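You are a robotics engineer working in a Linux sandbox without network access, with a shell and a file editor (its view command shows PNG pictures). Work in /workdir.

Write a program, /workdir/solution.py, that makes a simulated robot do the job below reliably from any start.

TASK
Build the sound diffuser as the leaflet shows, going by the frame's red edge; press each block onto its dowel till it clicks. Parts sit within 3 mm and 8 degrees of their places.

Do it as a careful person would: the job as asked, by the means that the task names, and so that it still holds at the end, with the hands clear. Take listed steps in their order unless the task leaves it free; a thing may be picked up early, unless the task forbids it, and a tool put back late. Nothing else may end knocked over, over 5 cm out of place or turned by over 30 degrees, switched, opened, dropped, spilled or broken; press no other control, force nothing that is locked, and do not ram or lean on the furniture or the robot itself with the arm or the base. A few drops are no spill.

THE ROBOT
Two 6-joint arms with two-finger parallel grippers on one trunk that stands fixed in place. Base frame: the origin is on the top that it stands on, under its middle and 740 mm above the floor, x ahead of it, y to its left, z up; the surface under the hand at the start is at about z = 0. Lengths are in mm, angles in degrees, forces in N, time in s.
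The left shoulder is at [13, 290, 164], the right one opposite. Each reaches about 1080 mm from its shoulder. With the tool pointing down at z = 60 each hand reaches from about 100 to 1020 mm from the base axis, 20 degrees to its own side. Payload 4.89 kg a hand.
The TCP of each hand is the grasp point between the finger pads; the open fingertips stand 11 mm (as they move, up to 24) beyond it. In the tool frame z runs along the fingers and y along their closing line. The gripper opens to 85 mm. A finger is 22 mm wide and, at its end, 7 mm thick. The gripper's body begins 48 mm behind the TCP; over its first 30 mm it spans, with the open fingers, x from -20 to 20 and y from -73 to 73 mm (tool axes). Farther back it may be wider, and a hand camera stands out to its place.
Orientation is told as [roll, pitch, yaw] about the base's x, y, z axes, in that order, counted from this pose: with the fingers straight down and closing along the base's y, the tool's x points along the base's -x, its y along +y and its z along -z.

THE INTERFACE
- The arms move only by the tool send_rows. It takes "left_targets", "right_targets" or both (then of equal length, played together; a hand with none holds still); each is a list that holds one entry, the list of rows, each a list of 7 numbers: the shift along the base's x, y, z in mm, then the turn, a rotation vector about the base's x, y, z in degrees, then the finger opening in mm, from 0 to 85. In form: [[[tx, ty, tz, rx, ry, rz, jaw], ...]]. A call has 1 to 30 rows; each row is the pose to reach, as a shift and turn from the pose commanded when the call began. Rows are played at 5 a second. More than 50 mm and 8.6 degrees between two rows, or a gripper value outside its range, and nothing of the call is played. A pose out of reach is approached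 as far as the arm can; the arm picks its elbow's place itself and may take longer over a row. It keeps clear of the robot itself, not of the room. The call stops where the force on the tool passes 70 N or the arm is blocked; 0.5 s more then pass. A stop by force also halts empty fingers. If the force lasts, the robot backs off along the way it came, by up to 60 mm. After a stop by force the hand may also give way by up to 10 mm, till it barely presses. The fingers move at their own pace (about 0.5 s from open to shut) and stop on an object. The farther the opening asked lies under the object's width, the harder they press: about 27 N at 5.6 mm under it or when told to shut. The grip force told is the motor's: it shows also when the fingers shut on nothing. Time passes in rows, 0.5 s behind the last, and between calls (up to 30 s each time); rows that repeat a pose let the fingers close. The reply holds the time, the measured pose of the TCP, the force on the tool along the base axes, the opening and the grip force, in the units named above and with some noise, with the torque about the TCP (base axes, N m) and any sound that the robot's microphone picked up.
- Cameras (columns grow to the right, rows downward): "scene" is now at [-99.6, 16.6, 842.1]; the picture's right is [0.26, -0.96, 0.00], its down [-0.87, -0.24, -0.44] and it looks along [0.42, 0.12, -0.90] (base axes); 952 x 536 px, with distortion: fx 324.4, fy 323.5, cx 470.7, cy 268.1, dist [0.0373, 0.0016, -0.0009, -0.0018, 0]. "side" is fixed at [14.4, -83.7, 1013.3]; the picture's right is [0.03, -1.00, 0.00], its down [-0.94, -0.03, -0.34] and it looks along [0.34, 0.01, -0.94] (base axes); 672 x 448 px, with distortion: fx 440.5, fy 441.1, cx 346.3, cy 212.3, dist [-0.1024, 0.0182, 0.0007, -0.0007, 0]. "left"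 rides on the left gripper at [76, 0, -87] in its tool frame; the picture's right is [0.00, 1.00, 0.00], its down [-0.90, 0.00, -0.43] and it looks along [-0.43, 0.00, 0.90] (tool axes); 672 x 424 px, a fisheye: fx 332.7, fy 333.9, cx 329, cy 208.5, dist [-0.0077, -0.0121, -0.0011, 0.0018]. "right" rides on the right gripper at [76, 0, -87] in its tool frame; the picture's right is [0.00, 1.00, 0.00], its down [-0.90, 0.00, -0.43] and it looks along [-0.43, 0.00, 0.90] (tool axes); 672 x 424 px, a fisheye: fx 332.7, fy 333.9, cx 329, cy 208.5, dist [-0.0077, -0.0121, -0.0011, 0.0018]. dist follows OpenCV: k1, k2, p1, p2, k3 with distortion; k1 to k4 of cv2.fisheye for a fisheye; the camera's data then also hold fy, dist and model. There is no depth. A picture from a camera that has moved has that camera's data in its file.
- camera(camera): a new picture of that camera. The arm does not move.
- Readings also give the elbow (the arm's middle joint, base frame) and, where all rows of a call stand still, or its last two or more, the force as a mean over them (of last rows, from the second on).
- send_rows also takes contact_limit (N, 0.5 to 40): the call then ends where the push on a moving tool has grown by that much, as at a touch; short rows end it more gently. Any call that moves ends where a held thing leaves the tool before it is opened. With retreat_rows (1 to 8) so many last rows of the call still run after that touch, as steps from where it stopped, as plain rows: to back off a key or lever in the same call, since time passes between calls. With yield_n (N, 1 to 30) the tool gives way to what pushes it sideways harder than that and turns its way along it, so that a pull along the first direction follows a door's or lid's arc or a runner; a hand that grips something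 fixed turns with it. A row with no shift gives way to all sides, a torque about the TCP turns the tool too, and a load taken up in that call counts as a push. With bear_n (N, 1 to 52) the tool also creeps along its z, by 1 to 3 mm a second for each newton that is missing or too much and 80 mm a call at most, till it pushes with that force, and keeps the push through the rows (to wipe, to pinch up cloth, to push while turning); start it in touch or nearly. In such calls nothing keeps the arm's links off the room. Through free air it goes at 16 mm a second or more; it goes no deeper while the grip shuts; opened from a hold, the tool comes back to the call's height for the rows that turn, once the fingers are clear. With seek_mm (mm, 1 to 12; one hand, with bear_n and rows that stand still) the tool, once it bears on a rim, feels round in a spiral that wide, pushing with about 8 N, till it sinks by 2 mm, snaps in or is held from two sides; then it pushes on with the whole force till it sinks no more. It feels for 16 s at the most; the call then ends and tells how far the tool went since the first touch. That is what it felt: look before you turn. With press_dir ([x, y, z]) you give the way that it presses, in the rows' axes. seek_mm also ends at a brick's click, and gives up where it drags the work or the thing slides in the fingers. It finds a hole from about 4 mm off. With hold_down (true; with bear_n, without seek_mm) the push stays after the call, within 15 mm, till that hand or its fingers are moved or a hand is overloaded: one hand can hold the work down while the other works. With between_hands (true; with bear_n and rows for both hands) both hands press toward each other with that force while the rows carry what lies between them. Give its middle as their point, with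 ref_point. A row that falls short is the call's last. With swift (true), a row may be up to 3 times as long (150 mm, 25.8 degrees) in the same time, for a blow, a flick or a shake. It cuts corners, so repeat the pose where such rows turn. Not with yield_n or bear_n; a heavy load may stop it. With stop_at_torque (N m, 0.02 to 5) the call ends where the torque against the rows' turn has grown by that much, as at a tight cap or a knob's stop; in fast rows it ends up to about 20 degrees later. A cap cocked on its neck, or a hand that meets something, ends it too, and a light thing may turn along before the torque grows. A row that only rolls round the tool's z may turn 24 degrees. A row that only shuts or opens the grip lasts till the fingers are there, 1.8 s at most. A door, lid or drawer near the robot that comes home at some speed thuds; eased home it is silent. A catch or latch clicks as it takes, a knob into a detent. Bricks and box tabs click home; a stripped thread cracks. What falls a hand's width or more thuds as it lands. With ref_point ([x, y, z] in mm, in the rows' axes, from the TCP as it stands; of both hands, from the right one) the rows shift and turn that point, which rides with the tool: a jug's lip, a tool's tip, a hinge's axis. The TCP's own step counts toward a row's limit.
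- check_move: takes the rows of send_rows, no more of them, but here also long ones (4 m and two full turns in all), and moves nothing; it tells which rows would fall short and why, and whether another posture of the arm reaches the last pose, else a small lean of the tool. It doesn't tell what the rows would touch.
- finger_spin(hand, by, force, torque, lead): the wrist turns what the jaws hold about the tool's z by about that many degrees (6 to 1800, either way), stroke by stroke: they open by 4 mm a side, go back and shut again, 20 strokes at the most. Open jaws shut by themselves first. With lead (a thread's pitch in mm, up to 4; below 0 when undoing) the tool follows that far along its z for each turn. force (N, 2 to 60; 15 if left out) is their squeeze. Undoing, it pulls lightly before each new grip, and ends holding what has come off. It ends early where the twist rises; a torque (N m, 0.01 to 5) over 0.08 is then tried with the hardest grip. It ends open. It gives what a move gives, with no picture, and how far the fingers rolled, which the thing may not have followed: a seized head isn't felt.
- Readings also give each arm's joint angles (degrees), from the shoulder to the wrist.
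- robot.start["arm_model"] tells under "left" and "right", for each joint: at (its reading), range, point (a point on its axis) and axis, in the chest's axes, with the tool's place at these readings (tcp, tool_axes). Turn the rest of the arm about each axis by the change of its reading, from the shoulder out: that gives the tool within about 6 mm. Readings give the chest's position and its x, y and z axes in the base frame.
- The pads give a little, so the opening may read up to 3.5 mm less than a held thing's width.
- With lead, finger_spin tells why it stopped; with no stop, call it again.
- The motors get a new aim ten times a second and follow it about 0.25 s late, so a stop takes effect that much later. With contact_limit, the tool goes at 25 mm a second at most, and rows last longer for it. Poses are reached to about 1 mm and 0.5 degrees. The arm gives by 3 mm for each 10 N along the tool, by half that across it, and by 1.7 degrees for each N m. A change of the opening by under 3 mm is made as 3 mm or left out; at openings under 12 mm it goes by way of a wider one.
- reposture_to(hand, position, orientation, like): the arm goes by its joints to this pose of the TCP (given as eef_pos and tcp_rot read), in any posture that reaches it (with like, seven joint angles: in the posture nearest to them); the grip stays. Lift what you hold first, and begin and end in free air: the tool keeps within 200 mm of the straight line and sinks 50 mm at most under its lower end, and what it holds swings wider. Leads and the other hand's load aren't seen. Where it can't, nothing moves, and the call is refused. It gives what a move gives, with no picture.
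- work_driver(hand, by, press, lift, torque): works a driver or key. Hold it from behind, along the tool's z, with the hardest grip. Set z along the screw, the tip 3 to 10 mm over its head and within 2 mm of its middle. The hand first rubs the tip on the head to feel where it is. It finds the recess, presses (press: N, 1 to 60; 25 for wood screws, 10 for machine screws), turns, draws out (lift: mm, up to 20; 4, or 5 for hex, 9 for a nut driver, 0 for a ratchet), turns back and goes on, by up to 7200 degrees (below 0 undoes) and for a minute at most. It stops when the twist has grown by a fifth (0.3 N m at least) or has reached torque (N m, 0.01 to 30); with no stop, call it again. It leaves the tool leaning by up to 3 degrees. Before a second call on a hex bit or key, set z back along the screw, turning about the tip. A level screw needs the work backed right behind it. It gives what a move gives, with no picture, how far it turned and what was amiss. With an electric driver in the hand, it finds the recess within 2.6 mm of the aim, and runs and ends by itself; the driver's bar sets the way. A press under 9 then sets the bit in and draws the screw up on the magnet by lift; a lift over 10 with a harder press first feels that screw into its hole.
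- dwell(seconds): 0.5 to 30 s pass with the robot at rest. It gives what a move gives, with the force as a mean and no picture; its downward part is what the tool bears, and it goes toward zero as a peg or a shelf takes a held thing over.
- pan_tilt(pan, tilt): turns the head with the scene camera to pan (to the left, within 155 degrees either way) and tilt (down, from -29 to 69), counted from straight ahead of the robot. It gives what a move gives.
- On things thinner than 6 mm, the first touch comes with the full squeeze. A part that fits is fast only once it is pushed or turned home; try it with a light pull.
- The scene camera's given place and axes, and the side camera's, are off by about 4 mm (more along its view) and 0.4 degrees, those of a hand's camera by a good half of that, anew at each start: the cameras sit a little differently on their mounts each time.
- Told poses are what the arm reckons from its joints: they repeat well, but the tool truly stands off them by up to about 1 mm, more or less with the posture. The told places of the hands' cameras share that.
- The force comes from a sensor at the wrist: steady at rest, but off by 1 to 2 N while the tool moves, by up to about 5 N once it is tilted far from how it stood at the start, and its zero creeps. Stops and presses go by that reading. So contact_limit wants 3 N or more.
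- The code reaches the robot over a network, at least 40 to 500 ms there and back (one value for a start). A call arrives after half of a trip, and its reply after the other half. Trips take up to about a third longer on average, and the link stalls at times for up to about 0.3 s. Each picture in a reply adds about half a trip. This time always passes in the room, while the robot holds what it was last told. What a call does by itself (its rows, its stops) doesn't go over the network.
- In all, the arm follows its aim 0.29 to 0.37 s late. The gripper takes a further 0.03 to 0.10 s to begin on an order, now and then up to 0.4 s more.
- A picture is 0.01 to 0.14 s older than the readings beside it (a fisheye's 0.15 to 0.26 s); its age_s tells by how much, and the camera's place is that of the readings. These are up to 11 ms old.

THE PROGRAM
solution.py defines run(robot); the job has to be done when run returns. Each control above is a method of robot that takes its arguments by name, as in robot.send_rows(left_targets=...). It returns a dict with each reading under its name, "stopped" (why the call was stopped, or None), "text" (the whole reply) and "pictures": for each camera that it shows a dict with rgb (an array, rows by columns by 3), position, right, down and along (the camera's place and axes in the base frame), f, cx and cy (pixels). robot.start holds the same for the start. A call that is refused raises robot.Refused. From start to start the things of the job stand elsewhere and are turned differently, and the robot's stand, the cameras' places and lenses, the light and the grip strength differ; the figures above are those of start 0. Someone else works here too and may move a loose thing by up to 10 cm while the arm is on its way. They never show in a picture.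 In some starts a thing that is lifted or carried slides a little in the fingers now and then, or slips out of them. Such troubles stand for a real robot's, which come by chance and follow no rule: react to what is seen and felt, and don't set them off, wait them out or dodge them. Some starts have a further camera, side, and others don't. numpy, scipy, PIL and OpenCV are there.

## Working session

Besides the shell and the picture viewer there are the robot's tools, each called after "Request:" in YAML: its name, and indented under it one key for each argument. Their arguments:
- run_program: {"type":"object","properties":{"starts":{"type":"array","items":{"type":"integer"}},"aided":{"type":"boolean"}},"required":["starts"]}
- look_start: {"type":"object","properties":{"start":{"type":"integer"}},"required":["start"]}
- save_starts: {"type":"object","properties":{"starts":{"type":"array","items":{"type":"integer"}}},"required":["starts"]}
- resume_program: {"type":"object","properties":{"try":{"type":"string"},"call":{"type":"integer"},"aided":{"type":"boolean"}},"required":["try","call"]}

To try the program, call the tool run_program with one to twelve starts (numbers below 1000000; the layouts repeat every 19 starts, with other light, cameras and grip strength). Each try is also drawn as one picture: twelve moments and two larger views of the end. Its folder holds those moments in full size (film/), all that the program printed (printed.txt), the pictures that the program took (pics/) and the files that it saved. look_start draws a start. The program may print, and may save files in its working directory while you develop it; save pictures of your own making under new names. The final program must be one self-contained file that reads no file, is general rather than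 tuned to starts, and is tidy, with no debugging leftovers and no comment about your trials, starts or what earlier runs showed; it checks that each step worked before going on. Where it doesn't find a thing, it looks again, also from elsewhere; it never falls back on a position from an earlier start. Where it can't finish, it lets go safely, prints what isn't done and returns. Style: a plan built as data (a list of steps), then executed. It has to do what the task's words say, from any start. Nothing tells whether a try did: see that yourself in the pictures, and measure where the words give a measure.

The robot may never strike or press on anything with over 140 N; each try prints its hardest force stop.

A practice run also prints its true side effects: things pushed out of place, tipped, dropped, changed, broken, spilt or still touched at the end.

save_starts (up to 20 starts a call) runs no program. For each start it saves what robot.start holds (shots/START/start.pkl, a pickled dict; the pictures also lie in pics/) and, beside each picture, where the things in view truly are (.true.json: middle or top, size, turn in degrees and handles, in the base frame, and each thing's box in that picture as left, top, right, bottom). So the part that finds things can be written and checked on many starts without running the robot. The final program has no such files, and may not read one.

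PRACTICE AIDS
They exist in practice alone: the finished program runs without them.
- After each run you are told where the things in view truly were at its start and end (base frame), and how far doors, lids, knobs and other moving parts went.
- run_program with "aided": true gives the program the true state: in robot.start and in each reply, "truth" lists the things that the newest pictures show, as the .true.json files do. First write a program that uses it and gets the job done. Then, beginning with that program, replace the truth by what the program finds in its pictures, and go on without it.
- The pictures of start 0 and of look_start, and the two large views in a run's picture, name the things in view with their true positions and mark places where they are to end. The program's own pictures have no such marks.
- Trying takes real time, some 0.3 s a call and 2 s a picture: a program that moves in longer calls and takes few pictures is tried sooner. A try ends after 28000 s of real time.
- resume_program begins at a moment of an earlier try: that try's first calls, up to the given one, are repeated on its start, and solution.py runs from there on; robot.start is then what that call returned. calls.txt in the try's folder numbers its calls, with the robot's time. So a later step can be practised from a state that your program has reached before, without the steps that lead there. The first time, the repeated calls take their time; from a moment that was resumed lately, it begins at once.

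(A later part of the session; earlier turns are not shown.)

View /workdir/runs/034_start128/film.png

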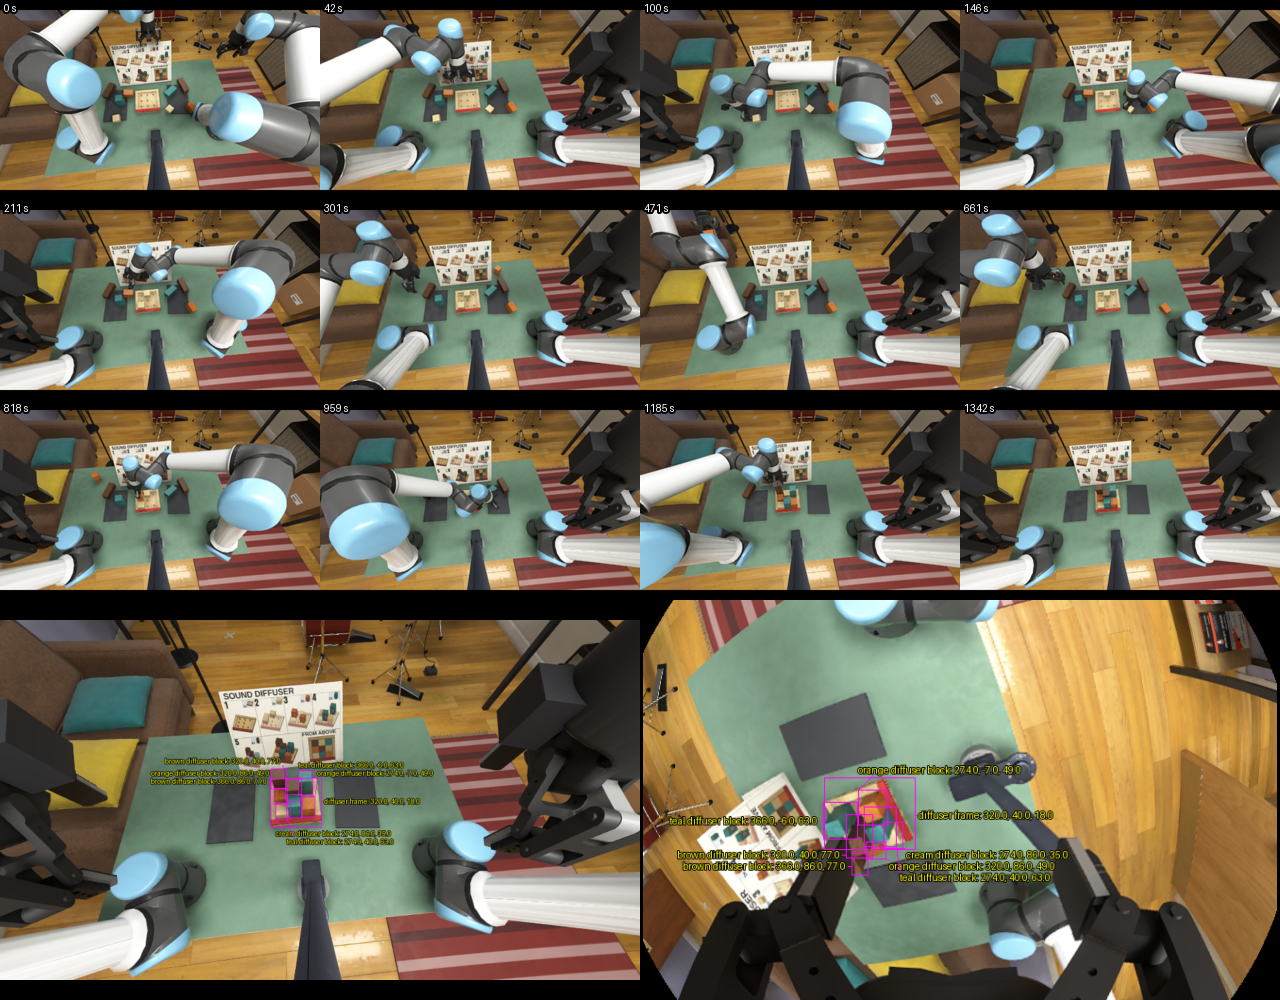

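```bash
cd /workdir && sed -n 620,1150p solution.py
```

```text
    for guess in guesses:
        thing.move(guess)
        fit([thing], views, reaches, others, slack=slack)
        trials.append((sharpness(thing, views, others), thing.pose))
    best = np.argmax([merit - 0.04 * index for index, (merit, _) in enumerate(trials)])
    thing.move(trials[best][1])
    return trials[best][0]


def choose_axis(block, views, others):
    """A block that is nearly a cube may have its axis any of three ways: takes the one that fits best."""
    if abs(block.height - WIDTH) < 10:
        expected = block.pose[:3, 2] if block.bore_known else Z
        guesses = sorted((block.pose, block.pose @ turn(X, 90), block.pose @ turn(Y, 90)),
                         key=lambda pose: -abs(pose[:3, 2] @ expected))
        best_fit(block, guesses, views, (5, 3, 2, 2), others)
        block.bore_known = block.bore_known and block.pose[:3, 2] @ expected > 0.7
    if block.pose[2, 2] < 0 and not block.bore_known:
        block.pose = block.pose @ turn(X, 180)


def measure_in_hand(block, view, tool):
    """Fits the held block, which can slide and swing between the pads. Gives the fit's sharpness."""
    local = copy.copy(view)
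    local.told, local.rgb = inverse(tool) @ view.told, cv2.GaussianBlur(view.rgb, (0, 0), 1.5)
    block.pose = inverse(tool) @ block.pose
    points, _, across, scale, _ = visible_edges(local, block, [])
    sides = [apply(inverse(block.pose), points + side * across * scale) for side in (-2.5, 2.5)]

    def contrast(poses):
        inner, outer = (local.colours_at(local.project(apply_each(poses, side))) for side in sides)
        return np.sqrt(np.minimum(np.linalg.norm(inner - outer, axis=-1), 40)).sum(1)

    guesses = [block.pose] + [search(block.pose, [7, 0.3, 7, 0, swing, 0], contrast) for swing in (0, 6)]
    local.rgb = view.rgb
    merit = best_fit(block, guesses, [local], (3, 3, 2, 2), slack=[4, 1.5, 4, 0.5, 1.2, 0.5])
    block.pose = tool @ block.pose
    return merit


def hole_contrast(block, end, view, others):
    """How much more uneven the middle of an end is than the face round it; None if it is not well in sight."""
    ticks = np.arange(-13.0, 13.1)
    u, v = (axis.ravel() for axis in np.meshgrid(ticks, ticks))
    points = apply(block.pose, np.column_stack([u, v, np.full(len(u), end * block.height / 2)]))
    sight, pixels = view.eye - points.mean(0), view.project(points)
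    in_sight = (view.labels_at(pixels) != UNKNOWN) | (np.hypot(u, v) < 8)
    if (unit(sight) @ block.pose[:3, 2] * end < 0.5 or np.linalg.norm(sight) > 280 or in_sight.mean() < 0.9
            or hidden(view.eye, points, bodies(others, block)).any()):
        return None
    light = cv2.GaussianBlur(np.log(view.colours_at(pixels[None])[0].mean(1) + 12).reshape(len(ticks), -1), (0, 0), 1.0)
    slope = np.hypot(*np.gradient(light)).ravel()
    radius = np.hypot(u, v)
    return np.percentile(slope[radius < 7], 75) / (np.percentile(slope[radius > 9], 75) + 0.004)


def read_bore(block, view, others):
    """Notes which end is bored, if the picture tells, and turns the block's z round to match."""
    for end in (1, -1):
        contrast = hole_contrast(block, end, view, others)
        if contrast is not None and not PLAIN_END < contrast < BORED_END:
            block.bore_known = True
            if (contrast >= BORED_END) == (end == 1):
                block.pose = block.pose @ turn(X, 180)
                return


# ---------------------------------------------------------------- finding the things

CELL = 7.0
GROUND = np.stack(np.meshgrid(np.arange(-100, 800, CELL), np.arange(-650, 700, CELL), 0.0, indexing="ij"), -1)[:, :, 0]
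LEVELS = np.arange(CELL, 190, CELL)
TABLE = span((-900, 900), (-900, 900), (-100, 0))
CREDIBLE, CONVINCING = 0.68, 0.78


def votes_at(points, views):
    """For each label, the number of pictures that show it at each point: (labels, points)."""
    votes = np.zeros((BROWN + 1, len(points)), np.float32)
    for view in views:
        votes[view.labels_at(view.project(points)), np.arange(len(points))] += 1
    votes[UNKNOWN] = 0
    return votes


def ground_votes(views, height=0.0):
    return votes_at((GROUND + height * Z).reshape(-1, 3), views).reshape(-1, *GROUND.shape[:2])


def share(votes, shades):
    return votes[list(shades)].sum(0) / (votes.sum(0) + 1)


def likeness(votes, shades):
    """Near 1 where all pictures show these shades; below 0 where they see past to the table."""
    return share(votes, shades) - 2 * share(votes, (MAT, BOARD))


def best_place(layers, yaws):
    """Slides and turns a pattern over the table; each layer is (map, x range, y range). Gives merit and pose."""
    reach = int(max(np.hypot(np.abs(xs).max(), np.abs(ys).max()) for _, xs, ys in layers) / CELL) + 1
    ticks = np.arange(-reach, reach + 1) * CELL
    offsets = np.stack(np.meshgrid(ticks, ticks, 0.0, indexing="ij"), -1)[:, :, 0]
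    best = (-np.inf, None)
    for yaw in yaws:
        local, merit = apply(turn(Z, -yaw), offsets), 0
        for chart, *ranges in layers:
            kernel = np.prod([np.clip(0.5 + np.minimum(local[..., k] - low, high - local[..., k]) / CELL, 0, 1)
                              for k, (low, high) in enumerate(ranges)], 0)
            merit = merit + cv2.filter2D(chart, -1, kernel / kernel.sum(), borderType=cv2.BORDER_CONSTANT)
        cell = np.unravel_index(merit.argmax(), merit.shape)
        if merit[cell] > best[0]:
            best = (merit[cell], shift(*GROUND[cell]) @ turn(Z, yaw))
    return best


def cells_of(points):
    """Row, column and level of each point in the grid of voxels, as fractions."""
    return np.moveaxis((points - GROUND[0, 0] - LEVELS[0] * Z) / CELL, -1, 0)


class Hull:
    """The space over the table that no picture sees through, and what each picture shows at it."""

    def __init__(self, views, area, leaflet):
        cells = np.argwhere(np.repeat(area[..., None], len(LEVELS), 2))
        points = GROUND[cells[:, 0], cells[:, 1]] + np.outer(LEVELS[cells[:, 2]], Z)
        through = np.zeros(len(points))
        for view in views:
            left = through < 3
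            through[left] += np.isin(view.labels_at(view.project(points[left])), (MAT, BOARD))
        self.views, self.cells, self.points = views, cells[through < 3], points[through < 3]
        self.labels = np.array([view.labels_at(view.project(self.points)) for view in views])
        self.looks = (self.labels != UNKNOWN).sum(0) + 1
        for view, labels in zip(views, self.labels):
            solid = np.nonzero(labels > BOARD)[0]
            behind = self.behind(view, self.points[solid])
            on_table = ndimage.map_coordinates(area, cells_of(behind)[:2], order=0)
            labels[solid[~on_table | hidden(view.eye, behind, bodies([leaflet]))]] = UNKNOWN

    @staticmethod
    def behind(view, points):
        """Where the lines of sight to the points meet the table's plane."""
        return view.eye + (points - view.eye) * view.eye[2] / np.maximum(view.eye[2] - points[:, 2:], 1)

    def likeness(self, shades, known, discount):
        """How like these shades each voxel is. What known things account for counts less by discount."""
        votes = np.isin(self.labels, shades).astype(np.float32)
        screens = bodies([thing for thing in known if set(shades) & set(thing.shades)])
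        for view, vote in zip(self.views, votes):
            vote[vote > 0] -= discount * hidden(view.eye, self.behind(view, self.points[vote > 0]), screens)
        alike = (votes.sum(0) - 2 * np.isin(self.labels, (MAT, BOARD)).sum(0)) / self.looks
        likely = np.nonzero(alike > 0)[0]
        taken = stacked([box for thing in known for box in thing.boxes()])
        alike[likely[point_gaps(self.points[likely], taken).min(1) < 2]] = -1
        values = np.full(GROUND.shape[:2] + LEVELS.shape, -1.0, np.float32)
        values[tuple(self.cells.T)] = np.maximum(alike, -1)
        return values


def resting_guesses(block, values):
    """The likeliest standing pose and lying pose of the block on the table or on a board."""
    guesses = []
    for length, height, tip in ((WIDTH, block.height, 0), (block.height, WIDTH, 90)):
        chart = values[..., LEVELS < height + 2].mean(-1)
        layers = [(chart, (-length / 2, length / 2), (-WIDTH / 2, WIDTH / 2))]
        merit, pose = best_place(layers, np.arange(0, 90 + tip, 7.5))
        if merit > 0.05:
            guesses.append(raised(pose, height / 2 + 6) @ turn(Y, tip))
    return guesses


def free_guesses(block, values, centre):
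    """Poses near the centre, at any height and slant, in which the block fills space of its colour."""
    ticks = [np.linspace(3 - half, half - 3, int(half / 6)) for half in block.half]
    inside = np.array(list(itertools.product(*ticks)))

    def filling(poses):
        cells = cells_of(apply_each(poses, inside))
        return ndimage.map_coordinates(values, cells, order=1, mode="grid-constant", cval=-1).mean(1)

    starts = [shift(*centre) @ turn(Z, yaw) @ turn(Y, tip)
              for tip, yaw in ((0, 0), *itertools.product((65,), range(0, 360, 60)))]
    return [search(start, [10, 10, 10, 18, 18, 18], filling) for start in starts]


def edge_chart(view, known):
    """The edges in a picture that no known thing accounts for, as complex numbers of twice their angle."""
    down, right = np.gradient(cv2.GaussianBlur(view.rgb, (0, 0), 1.0).mean(-1))
    along = 1j * right - down
    taken = (view.labels == UNKNOWN).astype(np.uint8)
    for thing in known:
        for pixel in view.project(visible_edges(view, thing, known)[0]):
            cv2.circle(taken, np.rint(pixel).astype(int).tolist(), 5, 1, -1)
    chart = along ** 2 / (np.abs(along) ** 2 + 6) * (1 - taken)
    return np.dstack([cv2.GaussianBlur(part, (0, 0), 2.5) for part in (chart.real, chart.imag)]).astype(np.float32)


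def edge_guesses(block, frame, views, known):
    """Poses on the frame in which the block's edges meet edges in the pictures, whatever the colours."""
    views = sorted(views, key=lambda view: np.linalg.norm(view.eye - frame.pose[:3, 3]))[:8]
    charts, taken = [edge_chart(view, known) for view in views], stacked(bodies(known))
    marks, along, *faces = np.moveaxis(box_edges(block.parts[0], 1.0)[7::15], 1, 0)

    def meeting(poses):
        merit = np.minimum(box_gaps(poses, block.half, taken).min(1) + 9, 0)
        for view, chart in zip(views, charts):
            sight = apply_each(inverse(poses), view.eye[None]) - marks
            facing = np.max([(sight * face).sum(-1) > 0 for face in faces], 0)
            pixels, ahead = (view.project(apply_each(poses, points)) for points in (marks, marks + along))
            found = cv2.remap(chart, pixels.astype(np.float32), None, cv2.INTER_NEAREST) @ [1, 1j]
            merit += (facing * (found * (unit(ahead - pixels) @ [1, -1j]) ** 2).real).sum(1)
        return merit

    ticks = np.arange(-FRAME_HALF + 15, FRAME_HALF, 30)
    starts = [frame.pose @ shift(x, y, DOWEL_TOP + 18) for x, y in itertools.product(ticks, ticks)]
    poses = np.array([search(start, [12, 12, 9, 35, 35, 35], meeting) for start in starts])
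    return poses[np.argsort(-meeting(poses))[:5]]


class Scene:
    """What the pictures have shown: the things, the table's area and where its mat is bare."""

    def __init__(self):
        self.frame, self.leaflet = new_frame(), new_leaflet()
        self.blocks = [Block(step.colour) for step in PLAN]
        self.area = np.zeros(GROUND.shape[:2], bool)
        self.bare = np.zeros(GROUND.shape[:2], bool)
        self.certain = False

    def things(self):
        return [thing for thing in (self.frame, self.leaflet, *self.blocks) if thing.pose is not None]

    def loose(self):
        return [block for block in self.blocks if block.seat is None]

    def movable(self):
        return [self.frame, self.leaflet, *self.loose()]

    def missing(self):
        return [thing for thing in self.movable() if thing.pose is None]

    def boxes(self, but=None):
        return [box for thing in self.things() if thing is not but for box in thing.boxes()]

    def update(self, views, cameras):
        """Keeps the things that the pictures confirm and seeks the others; calibrates the cameras given."""
        self.map_table(views)
        for thing in self.movable():
            if thing.pose is not None:
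                fit([thing], views, (6, 3, 2), self.things())
                self.keep_if_credible(thing, views)
        if self.frame.pose is None:
            self.seek_frame(views, cameras)
        if self.leaflet.pose is None:
            self.seek_leaflet(views)
        if self.frame.pose is not None and self.missing():
            hull = Hull(views, self.area, self.leaflet)
            tall_first = sorted(self.loose(), key=lambda block: -block.height)
            for colour_blind, freely, block in itertools.product((False, True), (False, True), tall_first):
                if block.pose is None:
                    self.seek_block(block, hull, views, freely, colour_blind)
            for block in tall_first:
                if block.pose is None:
                    self.seek_on_frame(block, views)
        self.certain = not self.missing()
        if self.certain:
            fit([self.frame] + self.loose(), views, (4, 3, 3, 2, 2), self.things(), cameras)
            for block in self.loose():
                choose_axis(block, views, self.things())

    def keep_if_credible(self, thing, views):
        if credence(thing, views, self.things()) < (0.45 if thing is self.leaflet else CREDIBLE):
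            thing.move(None)

    def map_table(self, views):
        """Notes where the mat is bare, and takes the table to be what the mat spans."""
        votes = ground_votes(views)
        self.bare = np.where(votes.sum(0) > 1, share(votes, (MAT,)) > 0.45, self.bare)
        _, parts, stats, _ = cv2.connectedComponentsWithStats(ndimage.binary_opening(self.bare).astype(np.uint8))
        large = (np.isin(parts, 1 + np.nonzero(stats[1:, cv2.CC_STAT_AREA] > 400)[0]) | self.area).astype(np.uint8)
        if large.any():
            self.area = cv2.fillConvexPoly(large, cv2.convexHull(cv2.findNonZero(large)), 1) > 0

    def seek_frame(self, views, cameras):
        """Seeks a pale square with one red edge."""
        votes, across = ground_votes(views, RIM_TOP - 4), (-FRAME_HALF, FRAME_HALF)
        layers = [(likeness(votes, (RED,)) * self.area, (-FRAME_HALF, -TRAY_HALF), across),
                  (likeness(votes, (CREAM, ORANGE, TEAL, BROWN)), (-TRAY_HALF, FRAME_HALF), across),
                  (likeness(votes, (CREAM,)), (TRAY_HALF, FRAME_HALF), across)]
        self.frame.move(best_place(layers, np.arange(0, 360, 4))[1])
        fit([self.frame], views, (14, 8, 5), self.things())
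        fit([self.frame], views, (6, 4, 3, 2), self.things(), cameras)
        self.keep_if_credible(self.frame, views)
        if self.frame.pose is None:
            for camera in cameras:
                camera.mount = np.eye(4)

    def seek_leaflet(self, views):
        """Seeks the long line where paper meets the mat."""
        votes, across = ground_votes(views), (-SHEET_HALF, SHEET_HALF)
        layers = [(share(votes, (PAPER, CREAM)) * self.area, (0, 120), across),
                  (-share(votes, (MAT,)), (0, 20), across),
                  (share(votes, (MAT, BOARD)) * self.area / 2, (-20, 0), across)]
        self.leaflet.move(best_place(layers, np.arange(-60, 61, 2))[1])
        fit([self.leaflet], views, (20, 12, 8, 5, 3, 2), self.things())
        self.keep_if_credible(self.leaflet, views)

    def seek_block(self, block, hull, views, freely, colour_blind):
        """Tries the likeliest spots of the block's colour: as it would rest on the table, or freely.

        Shade and gloss can hide a colour; colour_blind tries any spots that no known thing accounts for.
        """
        others, trials = self.things(), []
        block.shades = SOLID if colour_blind else SHADES[block.colour]
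        values = hull.likeness(SOLID if colour_blind else block.shades[:1], others, 0.3 if freely else 1.0)
        taken = stacked(self.boxes() + [TABLE])
        for _ in range(2 if freely else 4):
            smooth = ndimage.uniform_filter(values, 5, mode="nearest")
            row, column, level = np.unravel_index(smooth.argmax(), smooth.shape)
            centre = GROUND[row, column] + LEVELS[level] * Z
            reach = np.linalg.norm(GROUND - GROUND[row, column], axis=-1)[..., None] - block.height
            near = np.where(reach < 15, values, np.float32(-1))
            for guess in free_guesses(block, near, centre) if freely else resting_guesses(block, near):
                block.move(guess)
                fit([block], views, (10, 6, 4, 3, 2, 2), others)
                if box_gaps(block.pose[None], block.half, taken).min() > -10:
                    trials.append((credence(block, views, others), block.pose))
            merit, pose = max(trials, key=lambda trial: trial[0], default=(0, None))
            if merit > CONVINCING:
                break
            values = np.where(reach < 0, np.float32(-1), values)
        block.shades, block.bore_known = SHADES[block.colour], False
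        block.move(pose if merit > (CONVINCING if colour_blind else CREDIBLE) else None)

    def seek_on_frame(self, block, views):
        """A pale block that has fallen onto the pale frame shows only by its edges."""
        others = self.things()
        for guess in edge_guesses(block, self.frame, views, others):
            if block.pose is None:
                block.move(guess)
                fit([block], views, (3, 3, 2, 2), others)
                choose_axis(block, views, others)
                self.keep_if_credible(block, views)

    def bare_at(self, points):
        return ndimage.map_coordinates(self.bare, cells_of(points)[:2], order=0)

    def on_mat(self, block, poses):
        """Whether the block has nothing but bare mat under and round it in each of the poses."""
        marks = np.array(list(itertools.product((-1, 0, 1), repeat=3))) * (block.half + 10)
        return self.bare_at(apply_each(poses, marks)).all(1)

    def can_slide(self, block, way):
        """Whether the block can slide by this shift without meeting a thing or the edge of a board."""
        poses = np.array([block.pose] + line(block.pose, shift(*way) @ block.pose, CELL))
        gaps = box_gaps(poses, block.half, stacked(self.boxes(but=block) + HEAD_POST))
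        bare = self.bare_at(apply_each(poses, np.array(list(itertools.product((-1, 1), repeat=3))) * (block.half - 14)))
        return (gaps > np.minimum(gaps[0], 4) - 2).all() and not (bare[:-1] & ~bare[1:]).any()

    def spots(self, block):
        """Places on the bare mat that are well away from the table's edges and from the other things."""
        roomy = (ndimage.distance_transform_edt(self.bare) * CELL > 40) & (
            ndimage.distance_transform_edt(self.area) * CELL > 110)
        points = GROUND[::5, ::5][roomy[::5, ::5]]
        gaps = point_gaps(points + 10 * Z, stacked(self.boxes(but=block))).min(1)
        return points[(gaps > 85) & (points[:, 0] > 150)]


# ---------------------------------------------------------------- moving a hand

OPEN, GRIP = 85.0, 30.0
GIVE = 0.36


def paced(start, path, speed):
    """Picks the poses of a dense path that make rows of at most speed mm, easing in and out."""
    path = [start] + list(path)
    steps = np.array([distance(a, b) for a, b in zip(path, path[1:])])
    along = np.concatenate([[0], np.cumsum(np.maximum(steps[:, 0] / speed, steps[:, 1] / 7.0) + 1e-6)])
    weights = np.array([0.5] + [1.0] * max(int(np.ceil(along[-1] - 1.3)), 0) + [0.55, 0.25])
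    poses = []
    for mark in np.cumsum(weights) / weights.sum() * along[-1]:
        k = min(np.searchsorted(along, mark), len(path) - 1)
        part = (mark - along[k - 1]) / (along[k] - along[k - 1])
        poses.append(nudged(path[k - 1], step_between(path[k - 1], path[k]) * part))
    return poses


class Hand:
    """One arm with its gripper and camera.

    aim is the pose that it was last told, trimmed to what it reads, and standby its posture while the other arm
    works. It holds the block held, whose pose from the tool is in_hand. failures are poses that it did not manage.
    """

    def __init__(self, robot, name):
        self.robot, self.name = robot, name
        self.arm, self.camera = Arm(name, robot.start), Camera()
        self.reply = robot.start
        self.aim, self.opening = self.pose, OPEN
        self.lens = inverse(self.pose) @ told_pose(robot.start["pictures"][name])
        self.parking = self.arm.poses(PARKED[None])[0]
        self.standby = self.joints
        self.held = self.in_hand = None
        self.clicked = False
        self.failures = deque(maxlen=4)

    @property
    def pose(self):
        pose = shift(*self.reply[f"{self.name}_eef_pos"])
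        pose[:3, :3] = Rotation.from_euler("xyz", self.reply[f"{self.name}_tcp_rot"], degrees=True).as_matrix()
        return pose @ TOOL_DOWN

    @property
    def joints(self):
        return np.delete(self.reply[f"{self.name}_joint angles"], 2)

    @property
    def gap(self):
        return self.reply[f"{self.name}_finger_gap"]

    @property
    def parked(self):
        return distance(self.aim, self.parking)[0] < 20

    @property
    def gripping(self):
        return self.held is not None and abs(self.gap - self.held.width_in(self.in_hand)) < 3.5

    def send(self, poses, **options):
        """Plays the poses as rows. Tells whether they ran to their end."""
        while poses:
            count = 1
            while count < min(len(poses), 30) and distance(self.aim, poses[count])[1] < 150:
                count += 1
            rows = [[*map(float, step_between(self.aim, pose)), float(self.opening)] for pose in poses[:count]]
            self.reply = self.robot.send_rows(**{f"{self.name}_targets": [rows]}, **options)
            self.clicked |= any(word in row for row in self.reply["text"].splitlines()
                                if row.startswith("heard") for word in ("snap", "click"))
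            if self.reply["stopped"]:
                on_line = "row's line" in self.reply["stopped"]
                self.aim = nearest([self.aim] + poses[:count], self.pose) if on_line else self.pose
                return False
            self.aim, poses = poses[count - 1], poses[count:]
        if "bear_n" not in options:
            self.aim = nudged(self.aim, np.clip(step_between(self.aim, self.pose), -1, 1) * [0.4, 0.4, 0.4, 0, 0, 0])
        return True

    def shortfall(self, goal):
        """Notes that the goal was not reached, and gives the mishap for it."""
        self.aim = self.pose
        self.failures.append(goal)
        return Mishap(f"the {self.name} hand fell short of its goal")

    def follow(self, path, speed=45.0, **options):
        """Follows a path through free air to its end."""
        for _ in range(3):
            if not self.send(paced(self.aim, path, speed) + path[-1:], **options):
                raise Mishap(f"the {self.name} hand was {self.reply['stopped']}")
            error = step_between(self.aim, self.pose)
            if np.abs(error).max() < 0.8:
                return
            self.aim, path = nudged(self.aim, error * (np.abs(error) > 0.55)), path[-1:]
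            if np.linalg.norm(error[:3]) > 25 or np.linalg.norm(error[3:]) > 8:
                break
        raise self.shortfall(path[-1])

    def straight(self, goal, speed=25.0):
        self.follow(line(self.aim, goal), speed)

    def feel(self, goal, limit, pace=5.0):
        """Goes slowly toward the goal. Tells whether it was stopped on the way."""
        stopped = not self.send(line(self.aim, goal, pace), contact_limit=limit)
        if not stopped and distance(goal, self.pose)[0] > 4 + GIVE * limit:
            raise self.shortfall(goal)
        return stopped

    def square_up(self):
        """The arm lets small errors of turn stand; a short twist and back makes it take them out."""
        if distance(self.aim, self.pose)[1] > 0.25:
            self.send([self.aim @ turn(Z, 1.6), self.aim, self.aim])

    def seek(self):
        """Feels round with the held block till it sinks onto what it bears on, and pushes it on."""
        self.send([self.aim] * 3, bear_n=16.0, seek_mm=3.0)
        self.aim = self.pose

    def press(self, force):
        """Pushes along the fingers with this force."""
        if self.send([self.aim] * 8, bear_n=force):
            self.aim = self.aim @ shift(z=(inverse(self.aim) @ self.pose)[2, 3] + GIVE * force)

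    def set_jaw(self, opening):
        self.opening = opening
        self.send([self.aim] * 2)


# ---------------------------------------------------------------- planning moves

OVERLAP = 19.0
BACK_OFF, LIFT = 70.0, 35.0
RELEASE = 58.0
ROOM = 18.0
SELF_GUARD = 22.0
OVER_BLOCKS, SAFE_LEVEL = 175.0, 310.0
# Detours for the middle of a way, in joint angles.
BULGES = np.array([[0, 0, 0, 0, 0, 0], [0, 15, -25, -10, 0, 0], [-25, 0, 0, 0, 0, 0], [25, 0, 0, 0, 0, 0],
                   [0, -10, -10, -20, 0, 0]])
QUARTERS = np.array([turn(Z, angle) for angle in range(0, 360, 90)])
BOARDS = span((-900, 900), (-900, 900), (-100, BOARD_TOP))
UNSEEN_LEAFLET = span((420, 900), (-900, 900), (0, 275))
# The postures in which a block can rest, best first, as the tilt of its axis.
UPRIGHT, LYING, INVERTED = 0, 90, 180
POSTURES = (UPRIGHT, LYING, INVERTED)

Pick = namedtuple("Pick", "hand grasp opening")


def top_grasps(block):
    """Tool poses, from the block, that take it squarely by its top."""
    return QUARTERS @ shift(z=block.height / 2 + fingertip(WIDTH) - OVERLAP) @ TOOL_DOWN


def fitting(block, grasps):
    """The grasps in which the block touches nothing of the hand but its pads."""
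    grasps = np.reshape(grasps, (-1, 4, 4))
    gaps = box_gaps(inverse(grasps), block.half, stacked([KNUCKLES] + hand_boxes(WIDTH)[6:]))
    return grasps[(gaps[:, 0] > 0) & (gaps[:, 1:].min(1) > 4)]
```

```bash
cd /workdir && sed -n 1150,1500p solution.py
```

```text
def side_grasps(block, backs=(8, 15, 22)):
    """Tool poses, from the block, with the fingers on two long faces; they stay short of its axis by backs."""
    reach = block.height / 2 - 20
    return fitting(block, [quarter @ shift(z=along) @ turn(Y, slant) @ TOOL_DOWN @ shift(z=-back)
                           for quarter, slant, back, along in itertools.product(
                               QUARTERS, range(-165, 181, 15), backs,
                               np.linspace(-reach, reach, 2 * round(reach / 18) + 1))])


def end_grasps(block):
    """Tool poses, from the block, with the fingers on its ends. Only a short block has any."""
    return fitting(block, [turn(Z, angle) @ turn(X, side) @ TOOL_DOWN @ shift(z=-back)
                           for angle, side, back in itertools.product(range(0, 360, 15), (90, -90), (8, 15))
                           if block.height < OPEN - 12])


def seat_of(block, place):
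    """The pose of a block on the dowel at this place, from the frame."""
    return shift(*np.multiply(place, PITCH), FLOOR_TOP + block.height / 2)


class Planner:
    """Chooses poses and ways that the arms reach without touching anything. Only one arm works at a time."""

    def __init__(self, scene, hands):
        self.scene, self.hands = scene, hands
        self.whim = 0.0

    def cheapest(self, costs):
        """Indices of the finite costs, least first. After mishaps whim shuffles them a little."""
        order = np.argsort(costs + self.whim * RANDOM.normal(size=len(costs)))
        return order[np.isfinite(costs[order])]

    def clearance(self, hand, poses, opening, but=None, in_hand=None):
        """The least gap from everything except but, which rides in the hand if in_hand is given.

        It is told up to 30 mm. The end of the arm's reach counts as an obstacle, too.
        """
        joints, spare = hand.arm.solve(poses)
        gaps, reached = ROOM + 7 * spare, spare > -5
        if not reached.any():
            return gaps
        poses, (root, forearm, wrist, _) = poses[reached], hand.arm.balls(joints[reached])
        unseen = [UNSEEN_LEAFLET] * (self.scene.leaflet.pose is None)
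        things = stacked(self.scene.boxes(but) + HEAD_POST + unseen + [BOARDS])
        parts = stacked(hand_boxes(opening) + ([] if in_hand is None else [(in_hand, but.half)]))
        other = next(other for other in self.hands if other is not hand)
        centres, radii = other.arm.all_balls(other.standby)
        idle = centres[None], radii
        least = [box_gaps(poses[:, None] @ parts[0], parts[1], things)]
        for (centres, radii), steadiness in (((root[0][:, 4:], root[1][4:]), 3), (forearm, 1.5), (wrist, 1)):
            least.append(steadiness * (point_gaps(centres, things) - radii[:, None] - 4))
        from_root, from_forearm, from_idle = (
            point_gaps(apply_each(inverse(poses), centres), parts) - radii[:, None] - 4
            for centres, radii in (root, forearm, idle))
        least += [3 * (from_root - SELF_GUARD), from_forearm, 3 * (from_idle - SELF_GUARD)]
        for (centres, radii), (others, sizes) in ((wrist, root), (wrist, idle), (forearm, idle)):
            least.append(np.linalg.norm(centres[:, :, None] - others[:, None], axis=-1) - radii[:, None] - sizes - 4)
        gaps[reached] = np.min([part.min((1, 2)) for part in least] + [gaps[reached]], 0)
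        return gaps

    def least_clearance(self, hand, poses, moves, opening, but=None, least=3.0):
        """As clearance, for each pose under all the moves (lift, back off).

        It is minus infinity where it is below least, or where the hand has lately failed.
        """
        gaps = np.full(len(poses), np.inf)
        for lift, back in moves:
            left = gaps >= least
            moved = raised(poses[left], lift) @ shift(z=-back)
            gaps[left] = np.minimum(gaps[left], self.clearance(hand, moved, opening, but))
            for failed in hand.failures:
                gaps[left] -= 100 * (np.abs((moved - failed) * [50, 50, 50, 1]).max((1, 2)) < 15)
        return np.where(gaps >= least, gaps, -np.inf)

    def route(self, hand, start, goal, opening, block=None, in_hand=None, room=ROOM):
        """The lowest clear way that goes up, across by the joints, and down; None if there is none.

        A block goes across high enough to hang from the fingers by its whole length.
        """
        ends = np.array([start, goal])
        opening = opening if block is None else block.width_in(in_hand)
        margins = np.clip(self.clearance(hand, ends, opening, block, in_hand) - 2, [-16, 0], ROOM)

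        def clear(path):
            away = np.linalg.norm(path[:, None, :3, 3] - ends[:, :3, 3], axis=-1)
            wanted = np.minimum((0.15 * away + margins).min(1), room)
            return self.clearance(hand, path, opening, block, in_hand) >= wanted

        columns = [np.array([raised(end, lift) for lift in np.arange(0, max(520 - end[2, 3], 1), 12.5)])
                   for end in ends]
        counts = [np.append(clear(column), False).argmin() for column in columns]
        if counts[1] == 0:
            return None
        lowest = ends[:, 2, 3].min() if self.scene.certain else SAFE_LEVEL
        if block is not None:
            lowest = max(lowest, block.height + 25)
        elif distance(start, goal)[0] > 60:
            lowest = max(lowest, OVER_BLOCKS)
        stages = dict.fromkeys(tuple(int(np.clip((level - end[2, 3]) / 12.5 + 1.5, 1, max(count, 1)))
                                     for end, count in zip(ends, counts)) for level in np.arange(lowest, 530, 25))
        for bulge, (up, down) in itertools.product(BULGES, stages):
            first, last = hand.arm.solve([columns[0][up - 1], columns[1][down - 1]])[0]
            parts = np.linspace(0, 1, int((np.abs(last - first) + 3 * np.abs(bulge)).max() / 2.5) + 2)[1:, None]
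            across = hand.arm.poses(first + parts * (last - first) + np.sin(np.pi * parts) * bulge)
            if clear(across[::-4]).all() and clear(across).all():
                return [*columns[0][1:up], *across, *columns[1][:down][::-1]]
        return None

    def lifted(self, hand, block, grip):
        """The pose to which the hand lifts the block that it has gripped, to get it free of its neighbours."""
        poses = np.array([raised(grip, lift) for lift in np.arange(LIFT, 170, 15)])
        in_hand = inverse(grip) @ block.pose
        return poses[(self.clearance(hand, poses, block.width_in(in_hand), block, in_hand) > 2.5).argmax()]

    def effort(self, hand, poses):
        """A cost for the way from where the hand is to each pose."""
        turns = np.abs(hand.arm.solve(poses)[0] - hand.joints)
        return turns @ [1, 1, 1, 0.5, 0.5, 0.3] / 150

    def picks(self, block, grasps, costs=0.0):
        """The ways to take the block by one of the grasps, which are all equally wide; best first."""
        poses = block.pose @ grasps
        usable = (poses[:, 2, 2] < -0.3) & (np.abs(poses[:, 2, 1]) < 0.75)
        if not usable.any():
            return []
        costs = (costs + 3 * np.abs(poses[:, 2, 1]))[usable]
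        grasps, poses, width = grasps[usable], poses[usable], block.width_in(inverse(grasps[0]))
        options, totals = [], []
        for hand in self.hands:
            shut = self.least_clearance(hand, poses, [(0, 0), (LIFT / 2, 0), (LIFT, 0)], width, block)
            left, approach = np.isfinite(shut), [(0, back) for back in np.linspace(0, BACK_OFF, 5)]
            for play, narrowness in ((31.0, 0.0), (18.0, 0.6), (10.0, 1.6)):
                opening = min(width + play, OPEN)
                gaps = np.minimum(shut[left], self.least_clearance(hand, poses[left], approach, opening, block))
                options += [Pick(hand, grasp, opening) for grasp in grasps[left]]
                totals += [costs[left] + narrowness - 0.3 * np.minimum(gaps, 12) + self.effort(hand, poses[left])]
        return [options[index] for index in self.cheapest(np.concatenate(totals))]

    def shoves(self, block):
        """(hand, tool pose, shift) for pushes with the shut fingers that leave the block free to be gripped."""
        place = block.pose
        for length, heading, axis in itertools.product((35, 70, 110, 150), (0, 180, 8, -8, 172, 188), range(3)):
            way = apply(turn(Z, heading), unit(place[:3, axis] * [1, 1, 0]))
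            if abs(place[2, axis]) > 0.5 or not self.scene.can_slide(block, length * way):
                continue
            block.pose = shift(*length * way) @ place
            freed = len(self.picks(block, side_grasps(block))) > 10
            block.pose = place
            tip = shift(*place[:3, 3] - (block.half[axis] + 24) * way - 8 * Z)
            tip[:3, :2] = np.transpose([way, np.cross(Z, way)])
            poses = np.array([tip @ turn(X, lean) @ quarter @ TOOL_DOWN @ shift(z=-fingertip(0.0))
                              for lean in (0, 20, -20) for quarter in QUARTERS])
            for hand in self.hands if freed else []:
                gaps = np.min([self.least_clearance(hand, poses, [(0, 0), (LIFT, 0), (2 * LIFT, 0)], 0.0)]
                              + [self.clearance(hand, shift(*along * way) @ poses, 0.0, block)
                                 for along in np.linspace(0, length + 13, 6)], 0)
                for index in self.cheapest(np.where(gaps > 3, self.effort(hand, poses) - 0.3 * gaps, np.inf)):
                    yield hand, poses[index], (length + 13) * way

    def seats(self, hand, block, in_hand, place):
        """The turns of the block on its dowel, as poses from the frame, that the hand can make; best first."""
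        frame = self.scene.frame.pose
        seats = seat_of(block, place) @ QUARTERS
        poses = frame @ seats @ inverse(in_hand)
        gaps = np.minimum(self.least_clearance(hand, poses, [(0, 0), (60, 0), (140, 0)], RELEASE, block, 1.0),
                          self.least_clearance(hand, raised(poses, 15), [(0, 0)], 0.0, block, 1.0))
        over_frame = poses[:, :2, 0] @ apply(frame, [0, 0, 0])[:2] - (poses[:, :2, 0] * poses[:, :2, 3]).sum(1)
        return seats[self.cheapest(0.3 * self.effort(hand, poses) - 0.2 * np.minimum(gaps, 8) - over_frame / PITCH)]

    def rests(self, hand, block, in_hand, spots, posture):
        """Poses on the spots, in this posture, where the hand can leave the block and take it again; best first."""
        height, rolls = (WIDTH, QUARTERS) if posture == LYING else (block.height, QUARTERS[:1])
        slants = np.array([turn(Y, posture - 45), turn(Y, 45 - posture)])
        again = top_grasps(block) if posture == UPRIGHT else QUARTERS @ slants[:, None] @ TOOL_DOWN @ shift(z=-22)
        rests = [turn(Z, yaw) @ rest for rest in shift(z=height / 2) @ turn(Y, posture) @ rolls
                 if (rest @ inverse(in_hand))[2, 2] < 0.05 and abs((rest @ inverse(in_hand))[2, 1]) < 0.3
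                 for yaw in range(0, 360, 20)]
        rests = np.array([shift(*spot) @ rest for spot in spots for rest in rests]).reshape(-1, 4, 4)
        poses = rests @ inverse(in_hand)
        joints, spare = hand.arm.solve(poses)
        start = hand.arm.solve([block.pose @ inverse(in_hand)])[0]
        costs = (np.abs(joints - start) @ [1, 1, 1, 0.5, 0.5, 0.3] / 150 + np.abs(joints[:, 4] - 90) / 100
                 + np.linalg.norm(rests[:, :2, 3] - block.pose[:2, 3], axis=1) / 150)
        order = self.cheapest(np.where((spare > 0) & self.scene.on_mat(block, rests), costs, np.inf))
        leaving = [(4, back) for back in np.linspace(0, BACK_OFF, 4)] + [(LIFT, 0), (50, BACK_OFF)]
        for batch in np.array_split(order, len(order) // 40 + 1):
            for index in batch[self.least_clearance(hand, poses[batch], leaving, OPEN, block) > 3]:
                retaken = rests[index] @ again.reshape(-1, 4, 4)
                if self.least_clearance(hand, retaken, [(5, 0), (5, BACK_OFF), (60, BACK_OFF)], 76.0, block).max() > 8:
                    yield rests[index]

    def viewpoints(self, block):
        """(hand, tool pose) from which the camera sees an end of the block closely, best first."""
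        screens = bodies(self.scene.things(), block) + HEAD_POST
        options, totals = [], []
        turns = np.array([turn(Z, yaw) @ turn(Y, tilt) @ TOOL_DOWN
                          for yaw in range(0, 360, 30) for tilt in (0, 25, -25)])
        for end, swing, rise, reach in itertools.product((1, -1), (0, -25, 25), (0.7, 1.3), (175, 230)):
            face = apply(block.pose, np.array([[0, 0, 0], [1, 1, 0], [1, -1, 0], [-1, 1, 0], [-1, -1, 0]]) * 18
                         + end * block.height / 2 * Z)
            normal = end * block.pose[:3, 2]
            way = unit(apply(turn(Z, swing), normal) + rise * Z)
            eye = face[0] + reach * way
            if way @ normal < 0.55 or way[2] < 0.3 or hidden(eye, face, screens).any():
                continue
            for hand in self.hands:
                sideways, down, along = (-way @ (turns @ hand.lens)[:, :3, :3]).T
                poses = turns[(np.abs(sideways) < 0.6 * along) & (np.abs(down + 0.12 * along) < 0.25 * along)].copy()
                poses[:, :3, 3] = eye - poses[:, :3, :3] @ hand.lens[:3, 3]
                roomy = self.clearance(hand, poses, hand.opening) > 20
                options += [(hand, pose) for pose in poses[roomy]]
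                totals += [reach / 100 - 4 * way @ normal + self.effort(hand, poses[roomy])]
        return [options[index] for index in self.cheapest(np.concatenate([[]] + totals))]

    def leeway(self, block, seat, level):
        """The small shift from the seat that best clears the tops at this level; taller neighbours are guides."""
        taller = [rider for rider in self.scene.frame.riders if FLOOR_TOP + rider.height > level - 1]
        if level <= DOWEL_TOP or not taller:
            return np.eye(4)
        shifts = np.array([shift(x, y) for x, y in itertools.product(np.linspace(-2, 2, 17), repeat=2)])
        walls = stacked([(rider.seat, rider.half + 200 * Z) for rider in taller])
        gaps = box_gaps(shifts @ seat, block.half, walls, 3.0)
        weights = [1.0 if FLOOR_TOP + rider.height < level + 1 else 0.15 for rider in taller]
        return shifts[np.argmin(np.exp(-2 * gaps) @ weights + 0.004 * np.linalg.norm(shifts[:, :2, 3], axis=1))]


# ---------------------------------------------------------------- the work

# Tool poses for a survey, as (x, y, z, yaw) of the left hand; the right hand's are mirrored about y = 50.
NEAR_TOUR = [(300, 285, 300, 90), (280, 285, 330, 0), (300, 285, 300, -90),
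             (300, 50, 250, -90), (300, 50, 300, 0), (300, 50, 250, 90)]
WIDE_TOUR = [(240, 150, 330, 30), (420, 480, 380, 90), (520, 430, 380, 0), (400, 330, 380, -60),
             (330, 110, 340, 150), (260, 20, 320, -140)]
# Where a block is aimed from its seat, attempt by attempt, and how hard it is then pressed.
DITHER = [(0, 0), (0.7, 0.7), (-0.7, -0.7), (0.7, -0.7), (-0.7, 0.7), (0, 0), (1.5, 0), (0, 1.5), (-1.5, 0), (0, -1.5)]
PRESSES = (25.0, 38.0, 52.0, 52.0)
MOVES_PER_STEP, SURVEYS = 28, 3


class Builder:
    """Carries out the steps. Whatever goes amiss raises Mishap, and recover then looks at everything anew."""

    def __init__(self, robot):
        self.robot = robot
        self.hands = [Hand(robot, "right"), Hand(robot, "left")]
        self.scene = Scene()
        self.planner = Planner(self.scene, self.hands)
        self.calibrated = False

    # ---- going and looking

    def travel(self, hand, goal):
        """Takes the hand to the goal, the other hand parked. Tells whether there was a clear way.

        Things may move meanwhile and a held block may slide, so the last descent is slow and ends at a touch.
        """
        other = next(other for other in self.hands if other is not hand)
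        path = self.planner.route(hand, hand.aim, goal, hand.opening, hand.held, hand.in_hand)
        if path is None:
            return False
        self.park(other)
        descent = []
        while len(path) > 1 and path[-1][2, 3] < OVER_BLOCKS and np.allclose(path[-2][:2], goal[:2], atol=0.01):
            descent.insert(0, path.pop())
        hand.follow(path, 35.0 if hand.held else 45.0)
        if descent:
            hand.follow(descent, 5.0, contact_limit=8.0)
        return True

    def park(self, hand):
        if not hand.parked:
            paths = (self.planner.route(hand, hand.aim, hand.parking, hand.opening, room=room)
                     for room in (ROOM, ROOM / 2, ROOM / 4))
            path = next(filter(None, paths), None)
            if path is None:
                raise Mishap(f"the {hand.name} hand has no clear way back")
            hand.follow(path)
        hand.standby = PARKED

    def rise(self, hand, level):
        """Lifts the hand straight up to the level, or as far as it reaches."""
        path = line(hand.aim, raised(hand.aim, max(level - hand.aim[2, 3], 0)))
        path = path[:np.append(hand.arm.solve(path)[1] > -3, False).argmin()]
        if path and distance(hand.aim, path[-1])[0] > 5:
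            hand.follow(path, 30.0)

    def picture(self, hand):
        """A new picture from the hand's camera, with the robot's own parts blanked."""
        view = View(self.robot.camera(camera=hand.name)["pictures"][hand.name], hand.camera, hand.pose @ hand.lens)
        other = next(other for other in self.hands if other is not hand)
        (root, root_radii), (balls, radii) = hand.arm.balls(hand.joints[None])[0], other.arm.all_balls(other.joints)
        fingers = [(hand.pose @ pose, half) for pose, half in hand_boxes(min(hand.gap, OPEN))[:7]]
        view.blank(fingers, np.vstack([root[0], balls]), np.concatenate([root_radii, radii]))
        return view

    def look(self, hand):
        """A new picture, in which the held block is measured and the other things are checked."""
        view, block = self.picture(hand), hand.held
        if block:
            block.pose = hand.pose @ hand.in_hand
            if not hand.gripping or measure_in_hand(block, view, hand.pose) < 0.4:
                raise Mishap(f"the {block.name} is not in the hand as it should be")
            hand.in_hand = inverse(hand.pose) @ block.pose
        for thing in self.scene.movable() if self.scene.certain else []:
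            if thing is not block and has_moved(thing, view, self.scene.things()):
                raise Mishap(f"the {thing.name} has moved")
        return view

    def refit(self, thing, view, slack):
        """Measures the thing anew in a close picture. A block that does not match it has to be sought afresh."""
        fit([thing], [view], (10, 6, 3, 2, 2), self.scene.things(), slack=slack)
        if sharpness(thing, [view], self.scene.things(), 2.0) < 0.5:
            if isinstance(thing, Block):
                thing.move(None)
            raise Mishap(f"the {thing.name} is not where it was")

    def survey(self):
        """Looks over the table with both hands till all things are found, from more places if need be."""
        self.scene.certain = False
        for tour in (NEAR_TOUR, NEAR_TOUR + WIDE_TOUR, WIDE_TOUR + NEAR_TOUR):
            views = []
            for hand in sorted(self.hands, key=lambda hand: (hand.parked, hand.name)):
                side = 1 if hand.name == "left" else -1
                for x, y, z, yaw in tour:
                    if self.travel(hand, shift(x, 50 + side * (y - 50), z) @ turn(Z, side * yaw) @ TOOL_DOWN):
                        views.append(self.picture(hand))
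            if not views:
                raise Mishap("no hand has a clear way to look from")
            self.scene.update(views, [] if self.calibrated else [hand.camera for hand in self.hands])
            if self.scene.certain:
                self.calibrated = True
                return
        raise Mishap("not found: " + ", ".join(thing.name for thing in self.scene.missing()))

    def inspect(self, block):
        """Looks closely at an end of the block, to learn which end is bored."""
        seen_from = []
        for hand, pose in self.planner.viewpoints(block):
            eye = (pose @ hand.lens)[:3, 3]
            if any(np.linalg.norm(eye - earlier) < 110 for earlier in seen_from) or not self.travel(hand, pose):
                continue
            view = self.look(hand)
            self.refit(block, view, [3] * 6)
            read_bore(block, view, self.scene.things())
            seen_from.append(eye)
            if block.bore_known or len(seen_from) == 3:
                return

    # ---- handling a block
```

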